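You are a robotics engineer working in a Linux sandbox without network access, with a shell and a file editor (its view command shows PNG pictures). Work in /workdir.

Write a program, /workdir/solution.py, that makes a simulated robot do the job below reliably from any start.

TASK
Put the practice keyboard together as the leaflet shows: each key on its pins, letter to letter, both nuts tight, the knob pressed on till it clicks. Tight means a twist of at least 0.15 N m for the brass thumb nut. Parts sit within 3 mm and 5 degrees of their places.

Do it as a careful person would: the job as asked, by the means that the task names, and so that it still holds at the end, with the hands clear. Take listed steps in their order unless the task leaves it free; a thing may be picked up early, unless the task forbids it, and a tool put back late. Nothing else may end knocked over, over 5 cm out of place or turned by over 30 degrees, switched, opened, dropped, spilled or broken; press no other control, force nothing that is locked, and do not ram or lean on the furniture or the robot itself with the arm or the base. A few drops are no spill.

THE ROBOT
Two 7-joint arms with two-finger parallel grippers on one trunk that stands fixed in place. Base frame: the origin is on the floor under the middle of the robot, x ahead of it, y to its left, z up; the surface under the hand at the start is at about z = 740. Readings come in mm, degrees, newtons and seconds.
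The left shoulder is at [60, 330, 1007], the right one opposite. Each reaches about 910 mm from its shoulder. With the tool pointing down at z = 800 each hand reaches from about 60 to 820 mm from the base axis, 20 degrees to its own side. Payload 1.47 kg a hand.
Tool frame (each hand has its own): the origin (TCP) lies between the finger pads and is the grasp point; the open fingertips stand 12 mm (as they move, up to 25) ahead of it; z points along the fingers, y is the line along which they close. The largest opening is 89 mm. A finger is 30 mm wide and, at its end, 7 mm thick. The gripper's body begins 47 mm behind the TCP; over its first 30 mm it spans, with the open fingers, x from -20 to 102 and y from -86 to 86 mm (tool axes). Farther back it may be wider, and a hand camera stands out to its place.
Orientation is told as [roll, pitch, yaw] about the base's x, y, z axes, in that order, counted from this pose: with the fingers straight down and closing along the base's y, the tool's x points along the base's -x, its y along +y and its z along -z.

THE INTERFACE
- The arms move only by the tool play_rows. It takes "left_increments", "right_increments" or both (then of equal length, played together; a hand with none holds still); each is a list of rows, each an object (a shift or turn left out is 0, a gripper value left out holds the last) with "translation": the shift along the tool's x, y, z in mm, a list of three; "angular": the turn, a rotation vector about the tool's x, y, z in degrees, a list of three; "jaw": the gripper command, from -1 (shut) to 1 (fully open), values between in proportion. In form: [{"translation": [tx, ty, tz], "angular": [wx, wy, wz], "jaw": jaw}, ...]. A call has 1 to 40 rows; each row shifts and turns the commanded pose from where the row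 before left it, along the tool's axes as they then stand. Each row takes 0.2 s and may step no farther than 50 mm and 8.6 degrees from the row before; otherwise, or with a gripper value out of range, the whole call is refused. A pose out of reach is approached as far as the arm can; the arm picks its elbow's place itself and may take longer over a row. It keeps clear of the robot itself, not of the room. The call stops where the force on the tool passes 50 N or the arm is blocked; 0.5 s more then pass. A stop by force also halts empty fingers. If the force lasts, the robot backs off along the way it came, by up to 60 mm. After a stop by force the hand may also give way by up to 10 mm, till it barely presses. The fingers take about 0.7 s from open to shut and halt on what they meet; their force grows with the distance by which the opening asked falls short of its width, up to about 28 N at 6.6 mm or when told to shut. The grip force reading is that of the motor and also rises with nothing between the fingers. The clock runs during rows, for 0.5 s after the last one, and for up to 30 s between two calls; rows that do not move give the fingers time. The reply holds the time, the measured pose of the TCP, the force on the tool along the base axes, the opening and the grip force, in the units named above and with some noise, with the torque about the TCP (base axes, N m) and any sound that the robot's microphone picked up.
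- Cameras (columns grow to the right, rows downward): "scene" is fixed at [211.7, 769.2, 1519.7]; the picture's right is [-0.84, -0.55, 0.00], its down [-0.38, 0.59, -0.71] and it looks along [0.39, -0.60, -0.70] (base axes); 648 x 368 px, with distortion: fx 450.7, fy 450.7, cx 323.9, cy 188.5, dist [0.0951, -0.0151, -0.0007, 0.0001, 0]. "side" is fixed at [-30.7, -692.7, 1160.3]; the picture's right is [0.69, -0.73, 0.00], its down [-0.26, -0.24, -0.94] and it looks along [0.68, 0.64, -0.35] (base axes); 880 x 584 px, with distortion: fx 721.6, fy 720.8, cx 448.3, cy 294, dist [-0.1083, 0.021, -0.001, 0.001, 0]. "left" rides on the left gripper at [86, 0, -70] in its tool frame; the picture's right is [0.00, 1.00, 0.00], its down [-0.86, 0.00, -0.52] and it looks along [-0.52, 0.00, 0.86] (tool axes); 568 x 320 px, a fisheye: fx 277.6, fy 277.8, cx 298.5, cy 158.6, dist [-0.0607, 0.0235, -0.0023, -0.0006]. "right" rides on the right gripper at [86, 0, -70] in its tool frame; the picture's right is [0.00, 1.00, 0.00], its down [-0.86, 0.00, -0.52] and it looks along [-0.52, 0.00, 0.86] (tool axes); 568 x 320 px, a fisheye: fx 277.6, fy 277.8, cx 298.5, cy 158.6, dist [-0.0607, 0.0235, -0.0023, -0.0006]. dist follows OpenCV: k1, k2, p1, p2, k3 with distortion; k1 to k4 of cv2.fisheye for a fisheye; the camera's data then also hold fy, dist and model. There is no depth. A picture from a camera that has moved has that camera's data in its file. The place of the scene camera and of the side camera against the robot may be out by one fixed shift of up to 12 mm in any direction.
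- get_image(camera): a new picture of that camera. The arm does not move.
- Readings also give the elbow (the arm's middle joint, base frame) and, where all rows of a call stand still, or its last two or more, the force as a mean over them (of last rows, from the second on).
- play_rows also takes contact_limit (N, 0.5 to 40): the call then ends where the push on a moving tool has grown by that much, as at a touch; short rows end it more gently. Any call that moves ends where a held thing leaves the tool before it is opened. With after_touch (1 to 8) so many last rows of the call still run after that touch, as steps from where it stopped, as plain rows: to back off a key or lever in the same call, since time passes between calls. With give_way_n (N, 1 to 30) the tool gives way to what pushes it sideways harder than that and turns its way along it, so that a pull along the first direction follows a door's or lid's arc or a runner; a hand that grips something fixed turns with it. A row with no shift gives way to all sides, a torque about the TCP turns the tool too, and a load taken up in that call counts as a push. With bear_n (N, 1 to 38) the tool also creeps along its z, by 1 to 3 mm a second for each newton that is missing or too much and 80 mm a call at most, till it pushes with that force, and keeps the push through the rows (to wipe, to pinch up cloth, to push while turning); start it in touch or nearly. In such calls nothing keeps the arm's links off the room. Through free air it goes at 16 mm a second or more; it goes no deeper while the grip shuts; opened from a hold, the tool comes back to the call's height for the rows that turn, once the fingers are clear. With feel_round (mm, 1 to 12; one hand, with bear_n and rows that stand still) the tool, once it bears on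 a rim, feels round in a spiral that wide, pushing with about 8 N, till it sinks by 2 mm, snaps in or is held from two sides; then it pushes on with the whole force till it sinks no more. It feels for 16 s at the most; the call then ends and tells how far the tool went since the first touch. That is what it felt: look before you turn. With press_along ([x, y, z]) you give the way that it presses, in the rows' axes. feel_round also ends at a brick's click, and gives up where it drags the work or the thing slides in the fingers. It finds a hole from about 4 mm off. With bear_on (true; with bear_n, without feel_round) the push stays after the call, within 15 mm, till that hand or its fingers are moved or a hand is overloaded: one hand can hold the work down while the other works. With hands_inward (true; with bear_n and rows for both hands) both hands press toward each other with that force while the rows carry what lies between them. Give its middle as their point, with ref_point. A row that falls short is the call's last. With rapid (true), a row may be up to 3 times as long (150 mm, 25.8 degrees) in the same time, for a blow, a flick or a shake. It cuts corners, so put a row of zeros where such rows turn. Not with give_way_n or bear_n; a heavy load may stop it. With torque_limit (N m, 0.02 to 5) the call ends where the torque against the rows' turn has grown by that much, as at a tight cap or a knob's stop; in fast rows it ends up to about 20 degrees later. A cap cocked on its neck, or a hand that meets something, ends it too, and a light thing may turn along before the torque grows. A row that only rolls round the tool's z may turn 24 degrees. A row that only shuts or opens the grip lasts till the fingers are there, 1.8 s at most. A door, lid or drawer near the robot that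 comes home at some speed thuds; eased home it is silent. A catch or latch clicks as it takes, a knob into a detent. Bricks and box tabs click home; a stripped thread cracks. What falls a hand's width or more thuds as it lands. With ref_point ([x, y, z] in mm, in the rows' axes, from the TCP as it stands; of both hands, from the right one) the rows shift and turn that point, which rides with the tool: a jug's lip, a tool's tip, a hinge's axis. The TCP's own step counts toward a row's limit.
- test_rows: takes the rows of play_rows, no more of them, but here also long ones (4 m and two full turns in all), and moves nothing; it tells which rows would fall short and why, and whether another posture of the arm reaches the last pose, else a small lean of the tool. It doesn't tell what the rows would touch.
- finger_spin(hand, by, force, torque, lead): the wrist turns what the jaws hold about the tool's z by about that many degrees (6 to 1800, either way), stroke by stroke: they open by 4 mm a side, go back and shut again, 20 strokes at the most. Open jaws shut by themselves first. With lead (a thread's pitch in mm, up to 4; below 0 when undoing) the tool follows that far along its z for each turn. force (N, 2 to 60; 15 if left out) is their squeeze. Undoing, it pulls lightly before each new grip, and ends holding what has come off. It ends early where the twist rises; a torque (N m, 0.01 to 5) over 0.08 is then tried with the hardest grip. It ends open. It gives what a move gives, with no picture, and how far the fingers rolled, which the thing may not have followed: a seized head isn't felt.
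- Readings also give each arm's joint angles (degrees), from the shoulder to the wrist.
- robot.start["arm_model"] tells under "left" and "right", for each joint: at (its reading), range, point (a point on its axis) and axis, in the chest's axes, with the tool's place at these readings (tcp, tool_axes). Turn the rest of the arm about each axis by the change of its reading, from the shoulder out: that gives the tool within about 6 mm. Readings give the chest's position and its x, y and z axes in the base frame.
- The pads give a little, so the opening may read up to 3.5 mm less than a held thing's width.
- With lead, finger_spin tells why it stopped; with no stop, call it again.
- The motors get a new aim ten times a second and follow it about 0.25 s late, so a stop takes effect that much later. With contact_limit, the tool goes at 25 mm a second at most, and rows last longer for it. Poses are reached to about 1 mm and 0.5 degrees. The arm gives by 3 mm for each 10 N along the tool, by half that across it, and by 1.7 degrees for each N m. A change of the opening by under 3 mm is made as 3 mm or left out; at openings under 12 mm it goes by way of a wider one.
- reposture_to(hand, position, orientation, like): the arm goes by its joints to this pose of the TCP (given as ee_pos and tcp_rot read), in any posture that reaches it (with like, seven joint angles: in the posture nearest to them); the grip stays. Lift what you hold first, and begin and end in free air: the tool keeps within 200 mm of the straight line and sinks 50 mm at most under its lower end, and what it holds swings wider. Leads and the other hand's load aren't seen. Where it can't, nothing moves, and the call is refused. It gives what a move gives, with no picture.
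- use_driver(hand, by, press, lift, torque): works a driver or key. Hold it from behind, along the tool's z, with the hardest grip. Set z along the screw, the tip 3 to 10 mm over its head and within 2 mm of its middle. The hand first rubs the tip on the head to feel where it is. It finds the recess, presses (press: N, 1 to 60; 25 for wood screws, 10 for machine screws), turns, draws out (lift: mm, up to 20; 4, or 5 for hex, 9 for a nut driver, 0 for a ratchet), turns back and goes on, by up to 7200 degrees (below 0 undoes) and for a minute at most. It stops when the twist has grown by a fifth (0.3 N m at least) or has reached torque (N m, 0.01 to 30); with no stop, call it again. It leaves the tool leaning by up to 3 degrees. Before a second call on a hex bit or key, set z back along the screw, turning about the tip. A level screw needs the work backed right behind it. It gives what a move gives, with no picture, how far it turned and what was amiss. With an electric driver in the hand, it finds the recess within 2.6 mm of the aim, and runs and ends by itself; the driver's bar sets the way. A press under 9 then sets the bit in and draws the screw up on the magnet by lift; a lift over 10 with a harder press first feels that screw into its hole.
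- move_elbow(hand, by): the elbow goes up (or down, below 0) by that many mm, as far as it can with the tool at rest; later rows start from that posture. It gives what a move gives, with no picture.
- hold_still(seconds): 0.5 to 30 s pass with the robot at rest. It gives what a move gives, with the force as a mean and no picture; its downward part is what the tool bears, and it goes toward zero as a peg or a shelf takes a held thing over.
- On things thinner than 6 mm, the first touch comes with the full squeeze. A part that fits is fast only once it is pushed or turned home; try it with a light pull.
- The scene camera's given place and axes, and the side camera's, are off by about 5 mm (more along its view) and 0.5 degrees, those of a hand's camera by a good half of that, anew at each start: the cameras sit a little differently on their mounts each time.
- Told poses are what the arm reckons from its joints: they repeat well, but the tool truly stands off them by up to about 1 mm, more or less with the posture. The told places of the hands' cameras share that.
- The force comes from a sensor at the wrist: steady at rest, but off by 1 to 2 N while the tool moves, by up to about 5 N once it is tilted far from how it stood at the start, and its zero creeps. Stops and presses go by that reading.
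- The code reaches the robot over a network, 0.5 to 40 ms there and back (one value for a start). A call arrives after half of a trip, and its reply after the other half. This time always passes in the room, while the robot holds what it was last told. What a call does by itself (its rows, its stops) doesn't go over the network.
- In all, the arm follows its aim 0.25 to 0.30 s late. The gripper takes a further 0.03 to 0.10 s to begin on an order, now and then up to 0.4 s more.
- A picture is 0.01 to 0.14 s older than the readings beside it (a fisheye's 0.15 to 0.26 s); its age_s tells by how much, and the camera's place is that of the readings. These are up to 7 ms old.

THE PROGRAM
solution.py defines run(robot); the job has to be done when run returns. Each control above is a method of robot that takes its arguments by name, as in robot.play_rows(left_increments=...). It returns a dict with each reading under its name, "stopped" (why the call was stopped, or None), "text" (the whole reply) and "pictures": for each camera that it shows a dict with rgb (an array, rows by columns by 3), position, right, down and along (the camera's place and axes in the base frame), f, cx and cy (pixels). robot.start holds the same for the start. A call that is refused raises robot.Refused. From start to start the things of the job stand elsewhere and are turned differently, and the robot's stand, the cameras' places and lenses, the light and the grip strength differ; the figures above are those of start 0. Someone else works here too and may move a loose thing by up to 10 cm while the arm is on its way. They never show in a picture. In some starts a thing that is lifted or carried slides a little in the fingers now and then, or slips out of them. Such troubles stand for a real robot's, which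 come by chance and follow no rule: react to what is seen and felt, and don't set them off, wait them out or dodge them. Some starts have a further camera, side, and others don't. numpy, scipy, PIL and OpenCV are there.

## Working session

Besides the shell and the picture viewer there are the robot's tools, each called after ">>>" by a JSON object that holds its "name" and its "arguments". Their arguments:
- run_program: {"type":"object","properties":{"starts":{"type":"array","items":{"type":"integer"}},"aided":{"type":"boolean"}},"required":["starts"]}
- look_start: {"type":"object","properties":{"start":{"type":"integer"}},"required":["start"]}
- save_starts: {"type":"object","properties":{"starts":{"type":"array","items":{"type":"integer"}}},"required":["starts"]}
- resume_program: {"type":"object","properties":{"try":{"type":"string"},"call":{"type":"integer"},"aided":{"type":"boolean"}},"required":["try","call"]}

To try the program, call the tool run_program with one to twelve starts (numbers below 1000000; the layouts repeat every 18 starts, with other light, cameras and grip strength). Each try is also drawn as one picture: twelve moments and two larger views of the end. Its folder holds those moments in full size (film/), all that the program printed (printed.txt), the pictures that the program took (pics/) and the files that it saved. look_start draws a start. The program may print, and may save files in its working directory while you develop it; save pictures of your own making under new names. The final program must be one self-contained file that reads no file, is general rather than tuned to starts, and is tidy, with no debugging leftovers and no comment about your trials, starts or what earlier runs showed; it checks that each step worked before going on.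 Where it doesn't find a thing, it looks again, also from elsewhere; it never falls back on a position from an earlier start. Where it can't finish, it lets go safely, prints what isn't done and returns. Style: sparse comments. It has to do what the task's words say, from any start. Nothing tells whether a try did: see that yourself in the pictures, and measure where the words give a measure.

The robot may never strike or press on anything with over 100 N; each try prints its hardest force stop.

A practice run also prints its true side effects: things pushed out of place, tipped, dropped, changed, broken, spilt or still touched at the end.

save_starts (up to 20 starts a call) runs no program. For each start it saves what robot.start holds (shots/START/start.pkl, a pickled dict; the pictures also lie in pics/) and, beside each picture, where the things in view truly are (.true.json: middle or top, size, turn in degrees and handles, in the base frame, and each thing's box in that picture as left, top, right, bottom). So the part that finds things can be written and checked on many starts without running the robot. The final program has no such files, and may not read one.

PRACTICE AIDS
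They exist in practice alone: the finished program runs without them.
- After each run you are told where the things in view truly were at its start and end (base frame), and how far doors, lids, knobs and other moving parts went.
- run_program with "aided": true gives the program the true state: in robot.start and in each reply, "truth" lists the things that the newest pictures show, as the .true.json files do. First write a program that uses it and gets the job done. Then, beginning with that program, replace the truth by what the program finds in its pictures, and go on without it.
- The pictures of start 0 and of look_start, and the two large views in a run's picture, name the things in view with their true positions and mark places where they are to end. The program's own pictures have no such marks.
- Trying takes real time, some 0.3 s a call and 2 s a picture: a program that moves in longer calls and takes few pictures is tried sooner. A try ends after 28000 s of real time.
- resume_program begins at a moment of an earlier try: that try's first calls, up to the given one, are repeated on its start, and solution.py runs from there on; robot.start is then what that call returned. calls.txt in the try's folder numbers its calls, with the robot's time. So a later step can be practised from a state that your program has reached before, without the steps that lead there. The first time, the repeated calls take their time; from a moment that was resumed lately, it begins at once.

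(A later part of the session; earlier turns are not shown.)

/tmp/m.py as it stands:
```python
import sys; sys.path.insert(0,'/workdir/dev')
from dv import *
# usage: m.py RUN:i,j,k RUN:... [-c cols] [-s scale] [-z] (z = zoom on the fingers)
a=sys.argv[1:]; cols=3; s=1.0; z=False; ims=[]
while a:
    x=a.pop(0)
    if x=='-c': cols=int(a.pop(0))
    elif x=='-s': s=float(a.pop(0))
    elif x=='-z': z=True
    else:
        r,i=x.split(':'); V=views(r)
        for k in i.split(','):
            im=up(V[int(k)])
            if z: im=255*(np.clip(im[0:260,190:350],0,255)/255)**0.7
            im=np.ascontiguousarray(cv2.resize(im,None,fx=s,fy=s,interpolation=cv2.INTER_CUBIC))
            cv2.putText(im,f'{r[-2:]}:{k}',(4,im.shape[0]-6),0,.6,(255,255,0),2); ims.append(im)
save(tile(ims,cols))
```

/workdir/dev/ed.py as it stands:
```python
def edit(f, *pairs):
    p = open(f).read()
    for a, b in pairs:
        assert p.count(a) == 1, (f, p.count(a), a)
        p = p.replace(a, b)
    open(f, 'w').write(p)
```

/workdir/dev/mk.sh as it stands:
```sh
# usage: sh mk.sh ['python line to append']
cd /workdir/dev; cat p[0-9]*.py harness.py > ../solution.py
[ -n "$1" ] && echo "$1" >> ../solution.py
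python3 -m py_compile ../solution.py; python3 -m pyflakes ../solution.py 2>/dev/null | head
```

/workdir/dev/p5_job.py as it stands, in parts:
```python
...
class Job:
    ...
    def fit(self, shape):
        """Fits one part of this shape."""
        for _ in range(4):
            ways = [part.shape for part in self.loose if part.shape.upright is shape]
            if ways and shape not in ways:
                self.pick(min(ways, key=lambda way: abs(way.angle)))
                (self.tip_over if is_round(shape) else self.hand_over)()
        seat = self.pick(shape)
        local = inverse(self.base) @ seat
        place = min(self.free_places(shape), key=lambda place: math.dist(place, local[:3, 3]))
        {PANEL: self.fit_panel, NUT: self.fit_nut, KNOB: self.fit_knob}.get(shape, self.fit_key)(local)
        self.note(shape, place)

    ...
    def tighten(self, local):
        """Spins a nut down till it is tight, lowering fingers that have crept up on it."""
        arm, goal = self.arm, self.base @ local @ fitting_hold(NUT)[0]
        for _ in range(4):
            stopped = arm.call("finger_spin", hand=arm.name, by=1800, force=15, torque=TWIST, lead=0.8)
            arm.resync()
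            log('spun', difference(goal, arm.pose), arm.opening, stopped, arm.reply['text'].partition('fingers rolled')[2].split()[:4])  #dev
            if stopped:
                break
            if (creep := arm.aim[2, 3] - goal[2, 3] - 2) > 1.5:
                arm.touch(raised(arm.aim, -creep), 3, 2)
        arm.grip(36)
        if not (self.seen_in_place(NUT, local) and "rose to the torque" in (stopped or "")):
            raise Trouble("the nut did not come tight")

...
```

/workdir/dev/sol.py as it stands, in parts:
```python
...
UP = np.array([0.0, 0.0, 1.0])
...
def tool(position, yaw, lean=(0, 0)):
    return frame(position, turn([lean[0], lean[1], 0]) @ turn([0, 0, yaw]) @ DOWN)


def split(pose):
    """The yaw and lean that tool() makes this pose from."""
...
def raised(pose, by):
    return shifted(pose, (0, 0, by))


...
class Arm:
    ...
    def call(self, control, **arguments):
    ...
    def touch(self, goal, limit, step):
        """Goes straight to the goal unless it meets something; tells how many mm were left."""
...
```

```bash
cd /workdir/runs; grep -n -E "spun|caught|borne|TROUBLE|strays|free " 034_start166/log.txt | sed 's/  */ /g' | cut -c1-260; grep -i -E "force on|passed|50 N" 034_start166/mycalls.txt | cut -c1-600; for s in 158 160; do grep -B3 "seated top" 034_start$s/log.txt | grep view; done
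```

```text
101:[192 273] TROUBLE Trouble('the right arm was stopped: stopped in row 11 (right hand): the held thing left the tool; the commanded pose is now the measured one') [ 656.1 -167.3 869.2]
247:[458 715] TROUBLE Trouble('the left arm was stopped: stopped in row 8 (left hand): the held thing left the tool; the commanded pose is now the measured one') [682. 128.8 875.6]
282:[519 797] borne 4.949990708728478 [ 1.5 -0.3 4.3 0. -0.08 0.03]
283:[521 799] caught 4.749990708728433 [ 1.5 -0.8 -0.6 -0.06 -0.02 -0.01]
284:[522 860] spun [ 0.79 -1.12 -0.4 -0.91 0.52 -59.46] 35.1 None [':', '1080.0', 'strokes:', '7']
285:[523 926] spun [ 1.81 -2.38 1.6 -1.36 -0.81 -176.55] 23.3 the force on the tool passed its limit at 50 N (the readings are from after the stop); the commanded pose is now the measured one [':', '952.0', 'strokes:', '7']
291:[528 936] TROUBLE Trouble('the nut did not come tight') [627.8 -44.4 883.2]
307:[555 972] strays 0:0.96 90:0.93 180:0.98 [135.98 64.33 59.45]
311:[564 992] strays 0:0.64 90:0.57 180:0.66 [139.03 64.58 56.1 ]
316:[573 1020] spun [ 0.57 -0.74 -3.6 0.1 0.1 1.82] 35.5 the twist at the wrist rose to the torque asked for [':', '41.0', 'strokes:', '2']
339:[610 1075] borne 6.180035660475028 [-4. -0.3 3.8 0. -0.05 0.02]
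340:[612 1077] caught 6.180035660475028 [-1.8 -1. -1.4 -0.03 -0.06 -0.02]
341:[613 1144] spun [ 0.11 -0.09 -3.6 0.59 0.13 25.57] 35.5 None [':', '1110.0', 'strokes:', '7']
342:[615 1218] spun [ 0.32 0.28 0.2 0.43 1.23 -165.12] 35.5 the twist at the wrist rose to the torque asked for [':', '927.0', 'strokes:', '8']
228 347.7 play_rows {'right_increments': 10, 'contact_limit': 2} [606.2, -120.4, 768.1] [-0.1, 0.1, 180.0] [-0.4, 0.1, 0.4] [-0.03, -0.04, 0.01] 15.9 28.2 [28.2, 37.0, -8.3, 99.9, 7.3, 43.4, 16.3] [255.9, -234.0, 1210.1] stopped in row 10 (right hand): the force on the tool changed by as much as was asked; the commanded pose now lies on the row's line, as far along as the tool got
238 367.8 play_rows {'left_increments': 7, 'contact_limit': 4} [590.5, -121.8, 764.8] [0.0, 0.0, 179.9] [-0.5, -0.2, 0.2] [0.03, -0.06, 0.03] 31.4 0.0 [30.3, 62.7, 19.6, 56.3, -19.4, 63.8, 48.3] [296.1, 172.0, 1097.0] stopped in row 7 (left hand): the force on the tool changed by as much as was asked; the commanded pose now lies on the row's line, as far along as the tool got
252 405.6 play_rows {'right_increments': 10, 'contact_limit': 2} [407.6, 37.6, 774.1] [0.0, 0.0, -120.0] [-0.3, -0.3, 0.0] [0.03, -0.07, 0.01] 22.6 28.0 [37.8, 24.3, 8.9, 120.2, -6.3, 36.0, -8.9] [187.1, -220.9, 1253.1] stopped in row 9 (right hand): the force on the tool changed by as much as was asked; the commanded pose now lies on the row's line, as far along as the tool got
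291 460.2 play_rows {'left_increments': 13, 'contact_limit': 3} [532.2, 101.6, 813.5] [0.1, -0.2, 0.0] [2.1, -0.9, -0.6] [0.05, -0.06, -0.03] 22.6 27.7 [11.9, 22.7, 14.8, 115.1, -8.6, 43.0, -148.2] [214.1, 284.0, 1257.9] stopped in row 9 (left hand): the force on the tool changed by as much as was asked; the commanded pose now lies on the row's line, as far along as the tool got
297 466.5 play_rows {'left_increments': 8, 'contact_limit': 3} [531.9, 100.8, 805.7] [-0.2, -0.5, 0.0] [1.5, -0.1, 0.2] [0.05, -0.11, 0.03] 22.6 27.4 [11.9, 23.4, 14.8, 115.7, -8.9, 41.4, -147.9] [217.1, 282.9, 1256.1] stopped in row 8 (left hand): the force on the tool changed by as much as was asked; the commanded pose now lies on the row's line, as far along as the tool got
375 598.0 play_rows {'right_increments': 13, 'contact_limit': 3} [530.3, 31.9, 804.2] [0.0, 0.0, 0.8] [-0.2, -0.2, 0.2] [0.0, 0.0, -0.01] 22.6 27.5 [22.5, 35.9, 18.0, 96.6, -13.7, 49.7, -134.6] [250.0, -234.0, 1215.0] stopped in row 13 (right hand): the force on the tool changed by as much as was asked; the commanded pose now lies on the row's line, as far along as the tool got
392 628.0 play_rows {'left_increments': 10, 'contact_limit': 2} [638.6, -125.6, 773.3] [-0.2, -28.3, 0.2] [-0.1, -0.5, 0.4] [0.09, 0.0, 0.03] 12.6 27.9 [30.5, 55.9, 16.6, 73.7, -52.4, 39.3, -104.3] [286.1, 179.8, 1130.0] stopped in row 10 (left hand): the force on the tool changed by as much as was asked; the commanded pose now lies on the row's line, as far along as the tool got
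424 668.8 play_rows {'left_increments': 10, 'contact_limit': 2} [664.9, 357.9, 768.8] [0.0, 0.3, -150.3] [-0.3, -0.4, 0.3] [0.03, 0.04, 0.01] 22.6 27.5 [4.0, 40.2, -7.9, 94.2, 6.9, 45.8, 22.9] [289.3, 320.9, 1197.1] stopped in row 10 (left hand): the force on the tool changed by as much as was asked; the commanded pose now lies on the row's line, as far along as the tool got
443 697.0 play_rows {'left_increments': 14, 'contact_limit': 3} [530.6, -16.5, 804.7] [0.0, -0.2, 0.0] [0.7, -0.3, 0.2] [0.04, 0.0, -0.01] 22.6 28.3 [7.6, 38.1, 34.2, 98.7, -26.5, 51.3, -126.9] [268.9, 272.0, 1210.9] stopped in row 14 (left hand): the force on the tool changed by as much as was asked; the commanded pose now lies on the row's line, as far along as the tool got
518 794.9 play_rows {'right_increments': 9, 'contact_limit': 3} [637.8, -44.0, 825.4] [-0.4, 0.4, -29.5] [0.4, 0.5, -2.3] [-0.02, -0.04, -0.01] 23.7 28.0 [17.3, 43.8, 12.8, 78.2, -10.2, 59.7, -118.6] [284.7, -247.9, 1183.0] stopped in row 7 (right hand): the force on the tool changed by as much as was asked; the commanded pose now lies on the row's line, as far along as the tool got
521 799.4 play_rows {'right_increments': 6, 'contact_limit': 4.5} [639.0, -44.9, 824.8] [0.2, 0.1, -149.6] [1.5, -0.8, -0.6] [-0.06, -0.02, -0.01] 23.7 28.4 [32.1, 43.0, -8.2, 79.2, 6.4, 58.1, -7.6] [265.0, -210.0, 1186.0] stopped in row 5 (right hand): the force on the tool changed by as much as was asked; the commanded pose now lies on the row's line, as far along as the tool got
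523 926.5 finger_spin {'hand': 'right', 'by': 1800, 'force': 15, 'torque': 0.22, 'lead': 0.8} [636.1, -45.6, 819.0] [-0.5, -0.9, 147.2] [-2.2, -0.5, 1.4] [-0.06, 0.07, 0.01] 23.3 27.9 [27.8, 42.7, -2.6, 80.2, 3.3, 57.3, 56.9] [271.1, -220.9, 1187.0] stops so far: 1, the hardest at 50 N | stopped: the force on the tool passed its limit at 50 N (the readings are from after the stop); the commanded pose is now the measured one | fingers rolled: 952.0 | strokes: 7
524 927.5 play_rows {'right_increments': 1} [637.1, -45.9, 818.1] [-0.5, -0.9, 147.2] [0.1, 0.5, -0.2] [-0.07, 0.02, 0.0] 36.3 0.0 [27.7, 42.9, -2.5, 80.1, 3.3, 57.2, 56.9] [272.0, -221.0, 1186.0] stops so far: 1, the hardest at 50 N
525 928.2 play_rows {'right_increments': 1} [636.1, -46.2, 836.6] [-0.4, -1.0, 147.2] [-0.2, 0.4, -0.8] [-0.06, -0.02, -0.01] 36.3 0.0 [27.8, 41.4, -2.6, 79.4, 3.2, 59.5, 57.0] [266.9, -223.0, 1192.3] stops so far: 1, the hardest at 50 N
526 935.3 play_rows {'right_increments': 32} [627.3, -44.6, 882.7] [0.0, 0.0, 0.0] [0.1, 0.5, -0.4] [-0.07, 0.0, 0.0] 80.3 0.1 [1.9, 42.2, 36.1, 78.4, -25.3, 67.6, -139.5] [286.9, -291.9, 1196.0] stops so far: 1, the hardest at 50 N
527 936.3 hold_still {'seconds': 0.5}  stops so far: 1, the hardest at 50 N
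529 937.4 hold_still {'seconds': 0.5}  stops so far: 1, the hardest at 50 N
530 938.2 play_rows {'right_increments': 1, 'contact_limit': 8} [627.7, -44.3, 884.5] [0.0, 0.0, -0.1] [0.2, 0.7, -0.6] [-0.09, 0.03, 0.0] 80.3 0.0 [2.0, 42.1, 36.1, 78.1, -25.3, 67.8, -139.4] [287.1, -291.0, 1195.9] stops so far: 1, the hardest at 50 N
531 939.2 hold_still {'seconds': 0.5}  stops so far: 1, the hardest at 50 N
532 941.4 play_rows {'right_increments': 7} [486.0, 87.1, 905.4] [-0.1, 5.7, 0.0] [-0.1, 0.5, -0.3] [-0.06, -0.01, 0.01] 88.8 0.0 [13.1, 37.5, 41.2, 83.5, -20.5, 71.8, -123.9] [256.1, -248.9, 1216.1] stops so far: 1, the hardest at 50 N
533 942.4 hold_still {'seconds': 0.5}  stops so far: 1, the hardest at 50 N
535 946.4 play_rows {'right_increments': 7} [657.1, -44.2, 937.3] [0.1, 5.9, 0.0] [-0.1, 0.6, -0.4] [-0.08, -0.02, 0.0] 88.8 0.0 [10.7, 54.4, 34.2, 45.0, -23.8, 91.1, -146.0] [313.2, -252.1, 1141.9] stops so far: 1, the hardest at 50 N
536 947.4 hold_still {'seconds': 0.5}  stops so far: 1, the hardest at 50 N
538 949.2 play_rows {'right_increments': 6} [517.5, -44.5, 937.5] [0.0, 6.1, -0.1] [0.0, 0.3, -0.3] [-0.04, -0.01, 0.02] 88.8 0.1 [-5.5, 24.1, 43.3, 96.6, -13.4, 70.9, -139.0] [216.9, -309.0, 1259.1] stops so far: 1, the hardest at 50 N
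539 950.3 hold_still {'seconds': 0.5}  stops so far: 1, the hardest at 50 N
541 953.3 play_rows {'right_increments': 12} [583.1, 0.1, 937.7] [-0.1, 6.0, -60.0] [0.2, 0.6, -0.4] [-0.08, 0.02, 0.0] 88.8 0.1 [8.1, 34.0, 30.6, 79.8, -11.3, 70.1, -81.9] [256.1, -274.9, 1224.0] stops so far: 1, the hardest at 50 N
542 954.4 hold_still {'seconds': 0.5}  stops so far: 1, the hardest at 50 N
544 958.8 play_rows {'right_increments': 12} [491.5, 89.8, 937.6] [0.1, 8.1, 0.3] [0.1, 0.5, -0.4] [-0.05, 0.02, 0.01] 88.8 0.1 [14.0, 39.2, 42.1, 75.4, -19.2, 79.6, -125.5] [260.8, -244.0, 1209.1] stops so far: 1, the hardest at 50 N
545 959.8 hold_still {'seconds': 0.5}  stops so far: 1, the hardest at 50 N
547 961.6 play_rows {'right_increments': 5} [602.1, 89.5, 935.8] [3.2, 4.2, 0.5] [0.0, 0.4, -0.8] [-0.05, 0.01, 0.01] 88.8 0.0 [23.0, 57.8, 36.0, 40.2, -24.6, 88.8, -135.2] [297.0, -195.9, 1126.8] stops so far: 1, the hardest at 50 N
548 962.6 hold_still {'seconds': 0.5}  stops so far: 1, the hardest at 50 N
550 965.9 play_rows {'right_increments': 13} [575.0, 119.9, 936.8] [0.1, 8.1, -74.7] [0.0, 0.3, -0.5] [-0.03, -0.01, 0.0] 88.8 0.0 [24.0, 46.9, 27.2, 58.7, -12.9, 74.2, -59.4] [274.9, -208.0, 1173.2] stops so far: 1, the hardest at 50 N
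551 966.9 hold_still {'seconds': 0.5}  stops so far: 1, the hardest at 50 N
553 970.5 play_rows {'right_increments': 14} [610.0, 105.6, 937.6] [0.0, 8.0, -150.2] [-0.3, 0.7, -0.4] [-0.09, -0.06, -0.02] 88.8 0.0 [32.9, 44.4, 10.4, 60.2, -9.4, 68.2, 12.9] [258.0, -190.9, 1179.9] stops so far: 1, the hardest at 50 N
554 971.5 hold_still {'seconds': 0.5}  stops so far: 1, the hardest at 50 N
556 979.0 play_rows {'right_increments': 6} [647.9, -38.3, 892.2] [-0.1, 0.0, -140.5] [-0.2, 0.1, -0.3] [-0.01, -0.02, 0.0] 88.8 0.0 [17.4, 42.2, 14.0, 69.8, -9.9, 69.2, -8.1] [280.1, -248.0, 1190.1] stops so far: 1, the hardest at 50 N
557 980.0 hold_still {'seconds': 0.5}  stops so far: 1, the hardest at 50 N
559 983.8 play_rows {'right_increments': 15} [646.1, -55.1, 891.8] [0.0, -0.1, 129.2] [-0.1, 0.3, -0.8] [-0.03, -0.01, 0.0] 88.8 0.0 [26.7, 39.2, -2.4, 73.8, 1.7, 67.1, 75.0] [262.9, -230.0, 1200.9] stops so far: 1, the hardest at 50 N
560 984.8 hold_still {'seconds': 0.5}  stops so far: 1, the hardest at 50 N
562 990.9 play_rows {'right_increments': 27} [630.2, -36.3, 892.2] [-0.2, 0.0, -50.5] [-0.1, 0.3, -0.6] [-0.03, -0.01, 0.01] 88.8 0.1 [7.7, 41.4, 29.2, 75.1, -20.3, 68.8, -91.4] [283.0, -274.0, 1197.0] stops so far: 1, the hardest at 50 N
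563 992.0 hold_still {'seconds': 0.5}  stops so far: 1, the hardest at 50 N
565 1000.9 play_rows {'right_increments': 5} [637.5, -44.0, 865.6] [0.0, -0.1, -29.9] [-0.3, 0.5, -0.3] [-0.06, -0.05, 0.01] 40.3 0.0 [4.8, 44.1, 31.9, 76.4, -23.9, 66.0, -111.0] [293.1, -282.9, 1186.1] stops so far: 1, the hardest at 50 N
566 1001.9 hold_still {'seconds': 0.5}  stops so far: 1, the hardest at 50 N
568 1002.8 play_rows {'right_increments': 1} [638.0, -45.2, 847.3] [0.0, -0.1, -29.9] [-0.4, 0.7, -0.2] [-0.09, -0.07, 0.01] 40.3 0.0 [4.8, 45.2, 31.4, 77.6, -24.5, 63.8, -110.8] [296.0, -283.0, 1182.1] stops so far: 1, the hardest at 50 N
569 1003.5 play_rows {'right_increments': 1} [637.8, -45.6, 845.7] [0.0, -0.1, -29.9] [-0.2, 0.6, -0.5] [-0.08, -0.02, 0.01] 40.3 0.0 [4.7, 45.3, 31.4, 77.8, -24.5, 63.6, -110.7] [296.9, -283.1, 1180.9] stops so far: 1, the hardest at 50 N
570 1004.3 play_rows {'right_increments': 1} [637.8, -45.5, 846.9] [0.1, 0.4, -29.9] [-0.2, 0.4, -0.4] [-0.05, -0.02, 0.0] 40.3 0.0 [4.5, 45.4, 31.6, 77.5, -24.1, 63.9, -111.1] [297.0, -284.0, 1180.9] stops so far: 1, the hardest at 50 N
571 1005.0 play_rows {'right_increments': 1} [637.7, -45.6, 846.7] [0.0, -0.1, -29.9] [-0.3, 0.3, -0.6] [-0.04, -0.04, 0.0] 40.3 0.1 [4.7, 45.2, 31.4, 77.7, -24.5, 63.7, -110.8] [297.0, -282.9, 1181.9] stops so far: 1, the hardest at 50 N
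572 1007.2 play_rows {'right_increments': 8, 'contact_limit': 3} [637.4, -45.5, 824.4] [0.0, -0.1, -29.8] [-0.2, 0.1, -0.4] [-0.01, -0.04, 0.01] 40.3 0.1 [4.9, 46.8, 30.7, 78.8, -25.3, 61.2, -110.3] [301.0, -281.9, 1175.1] stops so far: 1, the hardest at 50 N
573 1020.3 finger_spin {'hand': 'right', 'by': 1800, 'force': 15, 'torque': 0.22, 'lead': 0.8} [636.9, -45.9, 824.2] [-0.1, 0.1, -31.7] [-0.2, 0.3, -0.3] [-0.03, -0.02, 0.0] 35.5 0.1 [5.2, 46.6, 30.2, 78.9, -24.6, 61.1, -108.8] [301.0, -281.9, 1175.1] stops so far: 1, the hardest at 50 N | fingers rolled: 41.0 | strokes: 2 | stopped: the twist at the wrist rose to the torque asked for
574 1021.1 play_rows {'right_increments': 1} [636.9, -45.9, 824.2] [0.0, 0.1, -31.7] [0.0, 0.2, -0.4] [-0.01, 0.01, 0.0] 35.5 0.1 [5.2, 46.6, 30.2, 78.9, -24.6, 61.1, -108.8] [301.0, -281.9, 1175.1] stops so far: 1, the hardest at 50 N
575 1022.0 play_rows {'right_increments': 1} [636.9, -45.7, 843.8] [0.0, 0.1, -31.7] [-0.1, 0.3, -0.4] [-0.04, -0.02, 0.0] 35.5 0.1 [5.1, 45.2, 30.7, 78.0, -23.9, 63.3, -109.2] [296.1, -281.9, 1181.9] stops so far: 1, the hardest at 50 N
576 1024.0 play_rows {'right_increments': 7} [625.5, -45.3, 884.7] [0.0, -0.3, 0.0] [-0.4, 0.7, -0.5] [-0.08, -0.06, 0.01] 79.5 0.1 [0.6, 42.0, 37.8, 79.2, -26.5, 67.4, -138.8] [286.0, -295.0, 1196.8] stops so far: 1, the hardest at 50 N
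577 1025.0 hold_still {'seconds': 0.5}  stops so far: 1, the hardest at 50 N
579 1030.0 play_rows {'right_increments': 17} [616.0, -368.2, 828.3] [-0.2, -15.9, -89.6] [-0.1, 0.6, -0.4] [-0.09, -0.02, 0.01] 59.6 0.1 [-9.4, 27.2, 12.0, 105.4, -27.7, 51.8, -70.9] [239.0, -347.8, 1244.0] stops so far: 1, the hardest at 50 N
580 1031.0 hold_still {'seconds': 0.5}  stops so far: 1, the hardest at 50 N
582 1032.4 play_rows {'right_increments': 1} [613.0, -376.2, 808.4] [-0.2, -16.0, -89.5] [-0.4, 0.4, -0.6] [-0.06, -0.05, 0.02] 35.5 0.0 [-9.8, 28.7, 11.2, 106.8, -28.9, 48.9, -70.4] [245.2, -351.0, 1239.1] stops so far: 1, the hardest at 50 N
583 1033.2 play_rows {'right_increments': 1} [613.1, -376.2, 808.5] [-0.2, -16.0, -89.5] [-0.3, 0.5, -0.5] [-0.08, -0.04, 0.02] 35.5 0.0 [-9.8, 28.7, 11.2, 106.8, -28.9, 48.9, -70.4] [245.2, -351.0, 1239.1] stops so far: 1, the hardest at 50 N
584 1033.9 play_rows {'right_increments': 1} [613.7, -381.5, 789.6] [-0.1, -15.9, -89.5] [-0.1, 0.4, -0.6] [-0.06, -0.03, 0.01] 35.5 0.1 [-9.8, 30.7, 10.4, 106.9, -29.9, 46.6, -69.7] [253.0, -354.0, 1232.1] stops so far: 1, the hardest at 50 N
585 1035.5 play_rows {'right_increments': 5, 'contact_limit': 4} [613.7, -386.9, 770.3] [-0.2, -16.0, -89.5] [-0.1, 0.4, -0.3] [-0.06, -0.01, 0.01] 35.5 0.0 [-9.8, 33.0, 9.6, 106.9, -31.1, 44.4, -69.0] [262.1, -356.0, 1225.0] stops so far: 1, the hardest at 50 N
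586 1036.5 play_rows {'right_increments': 1} [613.7, -386.8, 770.3] [-0.2, -16.0, -89.5] [-0.3, 0.4, -0.3] [-0.06, -0.02, 0.02] 24.1 27.5 [-9.9, 33.0, 9.6, 106.9, -31.1, 44.4, -69.0] [262.1, -356.0, 1225.0] stops so far: 1, the hardest at 50 N
< truncated lines 76-78 >
590 1044.0 play_rows {'right_increments': 1} [479.9, -114.8, 770.0] [0.0, -15.7, -60.1] [-0.1, 0.3, -0.4] [-0.04, -0.03, 0.0] 38.1 0.1 [9.9, 22.5, 22.4, 125.6, -38.9, 40.6, -57.5] [211.0, -282.9, 1259.0] stops so far: 1, the hardest at 50 N
591 1044.9 play_rows {'right_increments': 1} [474.2, -105.8, 808.9] [0.0, -15.7, -60.1] [-0.2, 0.3, -0.7] [-0.05, -0.05, -0.01] 38.1 0.1 [9.2, 17.2, 25.3, 125.5, -33.4, 45.0, -61.0] [187.2, -287.0, 1272.9] stops so far: 1, the hardest at 50 N
592 1047.7 play_rows {'right_increments': 11} [319.1, -339.7, 1090.6] [0.0, 0.0, -28.1] [-0.2, 0.2, -0.7] [-0.03, -0.03, 0.0] 38.1 0.1 [3.8, -42.5, -3.7, 132.2, -2.5, 90.3, -150.8] [-99.0, -344.0, 1257.9] stops so far: 1, the hardest at 50 N
593 1051.4 play_rows {'left_increments': 15} [482.1, -120.4, 829.3] [-0.2, 0.2, -15.0] [-0.7, -0.1, -0.2] [0.02, -0.1, 0.01] 60.3 0.1 [19.7, 42.5, 35.8, 87.6, -27.1, 58.9, -132.4] [266.0, 224.0, 1194.0] stops so far: 1, the hardest at 50 N
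594 1052.4 hold_still {'seconds': 0.5}  stops so far: 1, the hardest at 50 N
596 1053.8 play_rows {'left_increments': 1} [482.2, -119.6, 806.5] [-0.2, 0.1, -15.0] [-0.5, -0.1, -0.5] [0.02, -0.07, 0.0] 39.2 0.1 [20.1, 44.3, 34.8, 88.5, -28.3, 56.2, -131.7] [270.9, 221.0, 1187.0] stops so far: 1, the hardest at 50 N
597 1054.5 play_rows {'left_increments': 1} [482.2, -119.6, 806.6] [-0.2, 0.1, -15.0] [-0.7, -0.2, -0.3] [0.02, -0.1, 0.0] 39.2 0.0 [20.1, 44.3, 34.8, 88.5, -28.3, 56.2, -131.7] [270.9, 221.0, 1187.0] stops so far: 1, the hardest at 50 N
598 1055.5 play_rows {'left_increments': 1} [481.7, -120.0, 786.9] [-0.3, 0.1, -14.9] [-0.7, -0.5, -0.8] [0.06, -0.08, 0.0] 39.2 0.1 [20.6, 46.1, 33.9, 88.9, -29.4, 54.1, -131.1] [276.0, 218.1, 1179.1] stops so far: 1, the hardest at 50 N
599 1057.0 play_rows {'left_increments': 5, 'contact_limit': 4} [481.4, -120.2, 769.4] [-0.2, 0.1, -15.0] [-0.7, -0.2, -0.3] [0.03, -0.1, 0.0] 39.2 0.1 [21.1, 47.7, 33.1, 89.1, -30.3, 52.4, -130.5] [280.0, 215.1, 1171.9] stops so far: 1, the hardest at 50 N
600 1058.0 play_rows {'left_increments': 1} [481.3, -120.1, 769.3] [-0.2, 0.1, -15.0] [-0.7, 0.0, -0.4] [0.02, -0.08, 0.0] 23.7 27.2 [21.1, 47.7, 33.1, 89.1, -30.3, 52.4, -130.5] [280.0, 215.1, 1171.9] stops so far: 1, the hardest at 50 N
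601 1059.0 play_rows {'left_increments': 2} [481.7, -119.8, 781.5] [-0.2, 0.1, -15.0] [-0.3, 0.0, -0.6] [0.01, -0.03, 0.01] 23.7 28.3 [20.7, 46.6, 33.7, 88.9, -29.7, 53.7, -130.9] [277.0, 217.0, 1177.0] stops so far: 1, the hardest at 50 N
602 1062.6 play_rows {'left_increments': 15} [637.0, 225.9, 848.1] [-0.1, 0.1, 15.1] [-0.7, -0.5, -0.9] [0.08, -0.11, 0.01] 23.7 28.0 [-13.2, 32.5, 28.2, 96.8, -17.8, 55.3, -143.4] [257.0, 350.8, 1229.1] stops so far: 1, the hardest at 50 N
603 1063.6 hold_still {'seconds': 0.5}  stops so far: 1, the hardest at 50 N
605 1068.2 play_rows {'left_increments': 20} [639.9, 226.0, 838.2] [-0.1, 0.2, 139.2] [-0.5, 0.0, -0.8] [0.01, -0.07, 0.0] 23.7 27.9 [5.2, 30.6, 5.9, 97.3, -3.8, 52.1, -28.2] [252.8, 307.0, 1233.2] stops so far: 1, the hardest at 50 N
606 1069.0 play_rows {'left_increments': 1} [639.9, 226.1, 838.0] [-0.1, 0.2, 139.7] [-0.7, -0.1, -0.8] [0.02, -0.1, 0.01] 23.7 28.1 [5.2, 30.6, 5.9, 97.2, -3.8, 52.1, -27.8] [252.8, 307.0, 1233.2] stops so far: 1, the hardest at 50 N
607 1069.8 play_rows {'left_increments': 1} [640.5, 227.0, 837.5] [0.4, 0.1, 139.2] [-0.7, -0.3, -0.7] [0.05, -0.1, 0.0] 23.7 27.8 [4.8, 31.0, 6.1, 96.7, -3.4, 52.6, -28.7] [253.8, 307.9, 1231.1] stops so far: 1, the hardest at 50 N
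608 1070.5 play_rows {'left_increments': 1} [639.9, 226.2, 837.6] [-0.1, 0.2, 139.2] [-0.7, -0.2, -1.0] [0.04, -0.1, 0.01] 23.7 27.9 [5.1, 30.7, 5.9, 97.3, -3.8, 52.0, -28.2] [253.0, 306.9, 1232.0] stops so far: 1, the hardest at 50 N
609 1072.6 play_rows {'left_increments': 9, 'contact_limit': 3} [639.7, 225.5, 827.0] [-0.1, 0.2, 139.2] [-0.8, -0.4, -0.5] [0.02, -0.11, 0.0] 23.7 28.1 [5.2, 31.6, 5.9, 97.7, -3.9, 50.8, -28.1] [257.0, 307.0, 1229.0] stops so far: 1, the hardest at 50 N | stopped in row 8 (left hand): the force on the tool changed by as much as was asked; the commanded pose now lies on the row's line, as far along as the tool got
610 1074.8 play_rows {'left_increments': 8, 'bear_n': 4} [639.0, 225.6, 827.1] [0.0, -0.2, 19.4] [-4.0, -0.3, 3.8] [0.0, -0.05, 0.02] 23.7 28.1 [-13.3, 34.7, 28.2, 97.3, -19.8, 52.8, -137.9] [265.1, 353.1, 1220.9] stops so far: 1, the hardest at 50 N
611 1075.5 play_rows {'left_increments': 1} [639.0, 225.6, 827.1] [-0.1, -0.2, 19.3] [-2.9, -1.1, 0.3] [-0.03, -0.13, -0.02] 23.7 26.9 [-13.4, 34.7, 28.2, 97.3, -19.8, 52.8, -138.1] [265.1, 353.1, 1220.9] stops so far: 1, the hardest at 50 N
612 1076.9 play_rows {'left_increments': 6, 'contact_limit': 4.5} [639.0, 225.7, 827.1] [-0.1, -0.2, 19.3] [-1.8, -1.0, -1.4] [-0.03, -0.06, -0.02] 23.7 28.7 [-13.4, 34.7, 28.2, 97.3, -19.8, 52.8, -138.0] [265.1, 353.0, 1221.8] stops so far: 1, the hardest at 50 N | stopped in row 4 (left hand): the force on the tool changed by as much as was asked; the commanded pose now lies on the row's line, as far along as the tool got
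613 1144.0 finger_spin {'hand': 'left', 'by': 1800, 'force': 15, 'torque': 0.22, 'lead': 0.8} [639.6, 226.0, 824.2] [-0.6, 0.0, -10.8] [-0.7, -0.2, -0.4] [0.04, -0.09, 0.02] 35.5 0.0 [-19.7, 37.6, 36.1, 96.7, -25.5, 54.2, -164.9] [270.0, 371.8, 1213.1] stops so far: 1, the hardest at 50 N | fingers rolled: 1110.0 | strokes: 7
614 1144.8 play_rows {'left_increments': 1, 'contact_limit': 3} [639.8, 226.0, 821.8] [-0.6, 0.0, -10.8] [-0.7, -0.2, -0.5] [0.04, -0.1, 0.02] 35.5 0.0 [-19.6, 37.8, 35.9, 96.7, -25.6, 54.0, -164.9] [271.0, 372.0, 1212.1] stops so far: 1, the hardest at 50 N
615 1218.5 finger_spin {'hand': 'left', 'by': 1800, 'force': 15, 'torque': 0.22, 'lead': 0.8} [639.3, 226.3, 820.4] [0.8, 0.4, 179.9] [-1.1, -0.2, -0.5] [0.03, -0.16, 0.01] 35.5 0.1 [8.7, 31.7, 1.4, 98.5, 0.0, 49.2, 9.8] [256.0, 298.9, 1229.0] stops so far: 1, the hardest at 50 N | fingers rolled: 927.0 | strokes: 8 | stopped: the twist at the wrist rose to the torque asked for
616 1219.3 play_rows {'left_increments': 1} [639.3, 226.3, 820.4] [0.8, 0.4, 179.9] [-0.9, -0.1, -0.4] [0.02, -0.13, 0.01] 35.5 0.0 [8.7, 31.7, 1.4, 98.5, 0.0, 49.2, 9.8] [256.0, 298.9, 1229.0] stops so far: 1, the hardest at 50 N
617 1220.0 play_rows {'left_increments': 1} [639.1, 226.4, 840.5] [0.8, 0.4, 179.9] [-0.9, -0.2, -0.4] [0.04, -0.12, 0.01] 35.5 0.0 [8.7, 29.9, 1.5, 97.8, 0.0, 51.7, 9.8] [249.0, 300.2, 1235.0] stops so far: 1, the hardest at 50 N
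618 1226.1 play_rows {'left_increments': 27} [627.7, 225.7, 884.1] [-0.2, -0.1, 5.1] [-0.8, -0.2, -0.4] [0.03, -0.11, 0.0] 79.9 0.0 [-16.8, 28.6, 32.5, 97.4, -17.3, 59.0, -153.4] [239.0, 355.0, 1242.9] stops so far: 1, the hardest at 50 N
619 1227.1 hold_still {'seconds': 0.5}  stops so far: 1, the hardest at 50 N
621 1235.9 play_rows {'left_increments': 40} [634.2, 509.6, 840.6] [0.1, -0.3, -71.9] [-0.7, -0.2, -0.1] [0.05, -0.12, 0.01] 59.9 0.1 [-0.5, 34.5, -21.0, 92.8, 14.7, 55.3, 81.6] [265.9, 351.0, 1221.1] stops so far: 1, the hardest at 50 N
622 1238.6 play_rows {'left_increments': 11} [635.9, 581.9, 828.8] [-0.1, 0.0, -0.1] [-0.9, -0.3, -0.4] [0.05, -0.12, 0.01] 59.9 0.0 [0.8, 44.2, -33.5, 83.8, 26.5, 60.1, 141.3] [295.9, 356.0, 1186.9] stops so far: 1, the hardest at 50 N
623 1239.7 hold_still {'seconds': 0.5}  stops so far: 1, the hardest at 50 N
625 1241.1 play_rows {'left_increments': 1} [635.9, 583.1, 807.2] [-0.1, -0.1, -0.2] [-1.0, -0.3, -0.6] [0.06, -0.15, 0.0] 40.0 0.1 [0.3, 45.9, -32.7, 84.5, 27.5, 57.7, 140.6] [301.0, 357.1, 1178.9] stops so far: 1, the hardest at 50 N
626 1241.8 play_rows {'left_increments': 1} [635.9, 583.1, 807.3] [-0.1, -0.1, -0.2] [-1.1, -0.2, -0.4] [0.04, -0.16, 0.0] 40.0 0.0 [0.3, 45.9, -32.7, 84.5, 27.5, 57.7, 140.6] [301.0, 357.1, 1178.9] stops so far: 1, the hardest at 50 N
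627 1242.8 play_rows {'left_increments': 1} [635.9, 582.8, 786.7] [-0.1, 0.0, -0.2] [-1.1, -0.3, -0.6] [0.05, -0.16, 0.02] 40.0 0.1 [-0.1, 47.7, -31.9, 84.9, 28.4, 55.6, 140.0] [307.0, 358.0, 1171.1] stops so far: 1, the hardest at 50 N
628 1244.3 play_rows {'left_increments': 5, 'contact_limit': 4} [635.7, 583.6, 770.0] [-0.1, -0.1, -0.2] [-0.9, -0.1, -0.3] [0.03, -0.13, 0.02] 40.0 0.1 [-0.5, 49.3, -31.2, 85.0, 29.2, 53.9, 139.6] [310.9, 358.9, 1163.9] stops so far: 1, the hardest at 50 N
629 1245.5 play_rows {'left_increments': 1} [635.7, 583.6, 770.0] [-0.1, -0.1, -0.7] [-0.7, -0.1, -0.4] [0.03, -0.11, 0.02] 23.3 27.9 [-0.6, 49.3, -31.1, 85.0, 29.1, 53.9, 139.1] [311.1, 360.0, 1163.9] stops so far: 1, the hardest at 50 N
630 1246.4 play_rows {'left_increments': 2} [635.7, 582.8, 781.9] [-0.1, -0.1, -0.7] [-1.3, -0.2, -0.3] [0.03, -0.19, 0.01] 23.3 27.7 [-0.2, 48.1, -31.6, 84.9, 28.6, 55.1, 139.5] [308.0, 358.0, 1169.2] stops so far: 1, the hardest at 50 N
631 1250.3 play_rows {'left_increments': 16} [579.6, 201.9, 837.7] [0.0, -0.1, -30.4] [-1.1, -0.5, -0.5] [0.08, -0.15, 0.01] 23.3 28.0 [37.5, 23.5, -25.8, 111.3, 13.6, 48.1, 154.1] [201.0, 250.0, 1256.9] stops so far: 1, the hardest at 50 N
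632 1251.3 hold_still {'seconds': 0.5}  stops so far: 1, the hardest at 50 N
634 1252.2 play_rows {'left_increments': 1} [578.4, 201.8, 826.7] [0.0, -0.1, -30.3] [-0.9, -0.3, -0.8] [0.06, -0.13, 0.01] 23.3 27.9 [37.4, 24.4, -25.4, 112.0, 14.2, 46.5, 153.8] [203.9, 248.0, 1253.9] stops so far: 1, the hardest at 50 N
635 1252.9 play_rows {'left_increments': 1} [577.2, 202.6, 826.4] [0.0, 0.0, -30.3] [-0.9, -0.2, -0.5] [0.05, -0.12, 0.02] 23.3 28.0 [37.4, 24.3, -25.5, 112.3, 14.2, 46.4, 153.7] [204.1, 248.8, 1254.9] stops so far: 1, the hardest at 50 N
636 1253.7 play_rows {'left_increments': 1} [578.3, 201.9, 826.4] [0.0, 0.0, -29.9] [-1.0, 0.0, -0.6] [0.01, -0.14, 0.01] 23.3 27.4 [37.5, 24.4, -25.5, 112.1, 14.2, 46.5, 154.2] [204.2, 248.0, 1254.0] stops so far: 1, the hardest at 50 N
637 1254.5 play_rows {'left_increments': 1} [578.2, 201.9, 826.4] [0.0, 0.0, -29.8] [-0.9, -0.1, -0.6] [0.02, -0.13, 0.01] 23.3 27.6 [37.5, 24.4, -25.5, 112.1, 14.2, 46.5, 154.2] [204.2, 248.0, 1254.0] stops so far: 1, the hardest at 50 N
638 1257.2 play_rows {'left_increments': 9, 'contact_limit': 3} [577.5, 201.7, 810.4] [0.0, 0.0, -29.8] [-0.8, -0.4, -0.1] [0.06, -0.12, 0.02] 23.3 27.9 [37.0, 26.0, -24.8, 112.6, 15.3, 44.5, 153.5] [210.0, 244.0, 1248.9] stops so far: 1, the hardest at 50 N | stopped in row 9 (left hand): the force on the tool changed by as much as was asked; the commanded pose now lies on the row's line, as far along as the tool got
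639 1258.9 play_rows {'left_increments': 6, 'contact_limit': 10} [577.6, 201.8, 810.4] [0.0, 0.0, -29.8] [-0.9, -0.4, 0.2] [0.07, -0.11, 0.02] 23.3 28.0 [37.0, 26.1, -24.9, 112.6, 15.3, 44.5, 153.5] [210.0, 244.0, 1248.9] stops so far: 1, the hardest at 50 N | stopped in row 6 (left hand): the force on the tool changed by as much as was asked; the commanded pose now lies on the row's line, as far along as the tool got
640 1259.8 play_rows {'left_increments': 1} [577.6, 201.8, 810.4] [0.0, 0.0, -30.3] [-0.6, -0.5, -0.4] [0.08, -0.1, 0.02] 33.7 0.1 [36.9, 26.0, -24.8, 112.6, 15.3, 44.5, 153.1] [209.9, 244.9, 1249.1] stops so far: 1, the hardest at 50 N
641 1260.6 play_rows {'left_increments': 1} [577.8, 202.1, 840.6] [0.0, -0.1, -30.4] [-0.5, -0.3, -0.2] [0.06, -0.07, 0.02] 33.7 0.1 [37.8, 22.9, -26.0, 111.6, 13.2, 48.3, 154.4] [198.0, 252.1, 1258.9] stops so far: 1, the hardest at 50 N
642 1261.8 play_rows {'left_increments': 1} [577.7, 202.5, 839.9] [0.0, -0.1, -30.4] [-1.0, -0.1, -0.6] [0.03, -0.15, 0.01] 0.0 22.4 [37.8, 22.8, -26.0, 111.8, 13.3, 48.1, 154.3] [198.0, 252.1, 1258.9] stops so far: 1, the hardest at 50 N
643 1264.6 play_rows {'left_increments': 10, 'contact_limit': 3} [577.7, 202.0, 821.8] [0.0, -0.1, -30.4] [-1.0, -0.3, 0.1] [0.06, -0.13, 0.02] 0.0 21.8 [37.3, 24.8, -25.3, 112.4, 14.5, 45.8, 153.5] [206.0, 246.9, 1253.0] stops so far: 1, the hardest at 50 N | stopped in row 10 (left hand): the force on the tool changed by as much as was asked; the commanded pose now lies on the row's line, as far along as the tool got
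644 1267.1 play_rows {'left_increments': 10, 'contact_limit': 20} [578.8, 201.9, 821.8] [0.0, -0.3, -30.3] [-7.3, 1.3, 17.1] [0.14, 0.08, 0.01] 0.0 22.6 [37.2, 25.0, -25.2, 112.2, 14.7, 45.6, 153.4] [206.0, 246.9, 1253.0] stops so far: 1, the hardest at 50 N
645 1268.0 play_rows {'left_increments': 1} [578.0, 202.3, 840.7] [0.0, -0.2, -30.4] [-0.4, -0.1, -0.3] [0.03, -0.05, 0.0] 0.0 22.2 [37.8, 22.8, -26.0, 111.7, 13.2, 48.2, 154.3] [198.0, 252.1, 1258.9] stops so far: 1, the hardest at 50 N
646 1268.8 play_rows {'left_increments': 1} [577.9, 202.4, 840.4] [0.0, -0.1, -30.4] [-0.9, -0.3, -0.6] [0.06, -0.13, 0.01] 0.0 22.5 [37.8, 22.9, -26.0, 111.7, 13.2, 48.2, 154.3] [198.0, 252.1, 1258.9] stops so far: 1, the hardest at 50 N
647 1271.5 play_rows {'left_increments': 10, 'contact_limit': 3} [578.0, 202.0, 822.0] [0.0, -0.1, -30.4] [-0.8, -0.3, -0.1] [0.05, -0.12, 0.02] 0.0 22.1 [37.3, 24.8, -25.2, 112.3, 14.5, 45.9, 153.5] [206.0, 247.1, 1252.9] stops so far: 1, the hardest at 50 N | stopped in row 10 (left hand): the force on the tool changed by as much as was asked; the commanded pose now lies on the row's line, as far along as the tool got
648 1275.3 play_rows {'left_increments': 16, 'contact_limit': 32} [578.6, 202.2, 820.6] [-0.1, -0.1, -30.3] [-13.9, 3.5, 28.1] [0.18, 0.27, 0.03] 0.0 22.0 [37.1, 25.2, -25.2, 112.0, 14.8, 45.8, 153.4] [207.2, 246.8, 1252.0] heard: snap | stops so far: 1, the hardest at 50 N
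649 1276.0 play_rows {'left_increments': 1} [577.2, 202.3, 838.7] [0.0, -0.1, -30.4] [-0.9, -0.6, -1.0] [0.1, -0.11, 0.02] 0.0 22.5 [37.8, 23.0, -26.0, 111.8, 13.3, 48.0, 154.3] [199.0, 251.0, 1257.9] stops so far: 1, the hardest at 50 N
650 1276.8 play_rows {'left_increments': 1} [578.0, 201.7, 859.7] [0.0, -0.1, -30.4] [-0.8, -0.4, -1.1] [0.06, -0.11, 0.01] 0.0 22.7 [38.3, 21.1, -26.6, 110.7, 12.0, 50.8, 155.2] [191.8, 255.9, 1263.0] stops so far: 1, the hardest at 50 N
651 1285.5 play_rows {'left_increments': 40} [567.4, 200.7, 871.6] [-0.2, 0.0, 48.1] [-1.0, -0.3, -0.5] [0.05, -0.13, 0.02] 79.5 0.1 [1.9, 16.6, 13.2, 112.8, -4.7, 50.9, -114.3] [192.0, 314.0, 1273.1] stops so far: 1, the hardest at 50 N
652 1287.4 play_rows {'left_increments': 7} [565.8, 201.1, 873.6] [-0.2, -0.1, 5.0] [-1.0, 0.2, -0.6] [-0.02, -0.15, 0.01] 79.5 0.0 [-3.5, 16.6, 19.1, 113.0, -6.7, 51.3, -156.1] [191.9, 321.0, 1274.1] stops so far: 1, the hardest at 50 N
653 1288.5 hold_still {'seconds': 0.5}  stops so far: 1, the hardest at 50 N
655 1291.2 play_rows {'left_increments': 10} [319.3, 339.7, 1091.4] [0.0, -0.3, 27.9] [-1.1, -0.1, -0.5] [0.02, -0.16, 0.02] 79.5 0.0 [-11.0, -42.9, 5.6, 132.2, 3.7, 90.3, -158.9] [-96.9, 294.0, 1257.0] stops so far: 1, the hardest at 50 N
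[439 641] view 61 left
[397 588] view 59 left
```

```bash
cd /workdir/dev; cat > /tmp/e.py <<'E'
from ed import edit
edit('p5_job.py',
('''        """Spins a nut down till it is tight, lowering fingers that have crept up on it."""
''','''        """Spins a nut down till it is tight, putting the hand back to its height as it creeps."""
'''),
('''        for _ in range(4):
            stopped = arm.call("finger_spin", hand=arm.name, by=1800,''','''        for _ in range(8):
            stopped = arm.call("finger_spin", hand=arm.name, by=760,'''),
('''            if (creep := arm.aim[2, 3] - goal[2, 3] - 2) > 1.5:
                arm.touch(raised(arm.aim, -creep), 3, 2)
''','''            if abs(creep := arm.aim[2, 3] - goal[2, 3] - 2) > 0.5:
                arm.touch(tool(arm.aim[:3, 3] - creep * UP, split(arm.aim)[0]), 3, 2)
'''))
E
PYTHONPATH=. python3 /tmp/e.py; sh mk.sh "SKIP=('black key',)+NOTES"; cd ../runs; python3 /tmp/m.py -c 2 -s 1.3 034_start158:61 034_start160:59
```

```text
(no output)
```

View /tmp/a.png

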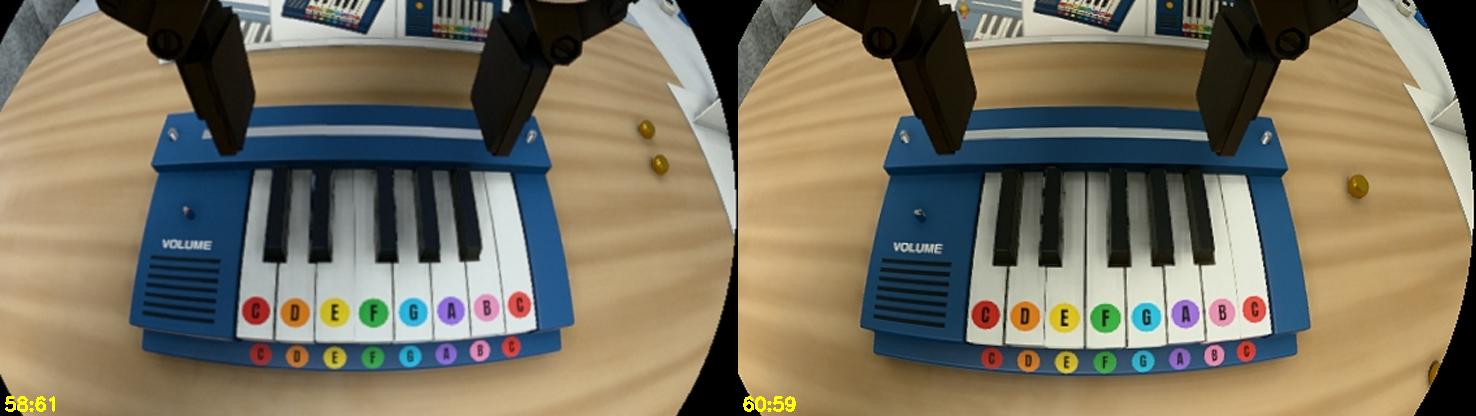

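```bash
cd /workdir/dev; sh mk.sh; tail -2 ../solution.py
```

```text
    finally:
        log('real', _tm.time() - t, 'cpu', _tm.process_time())
```

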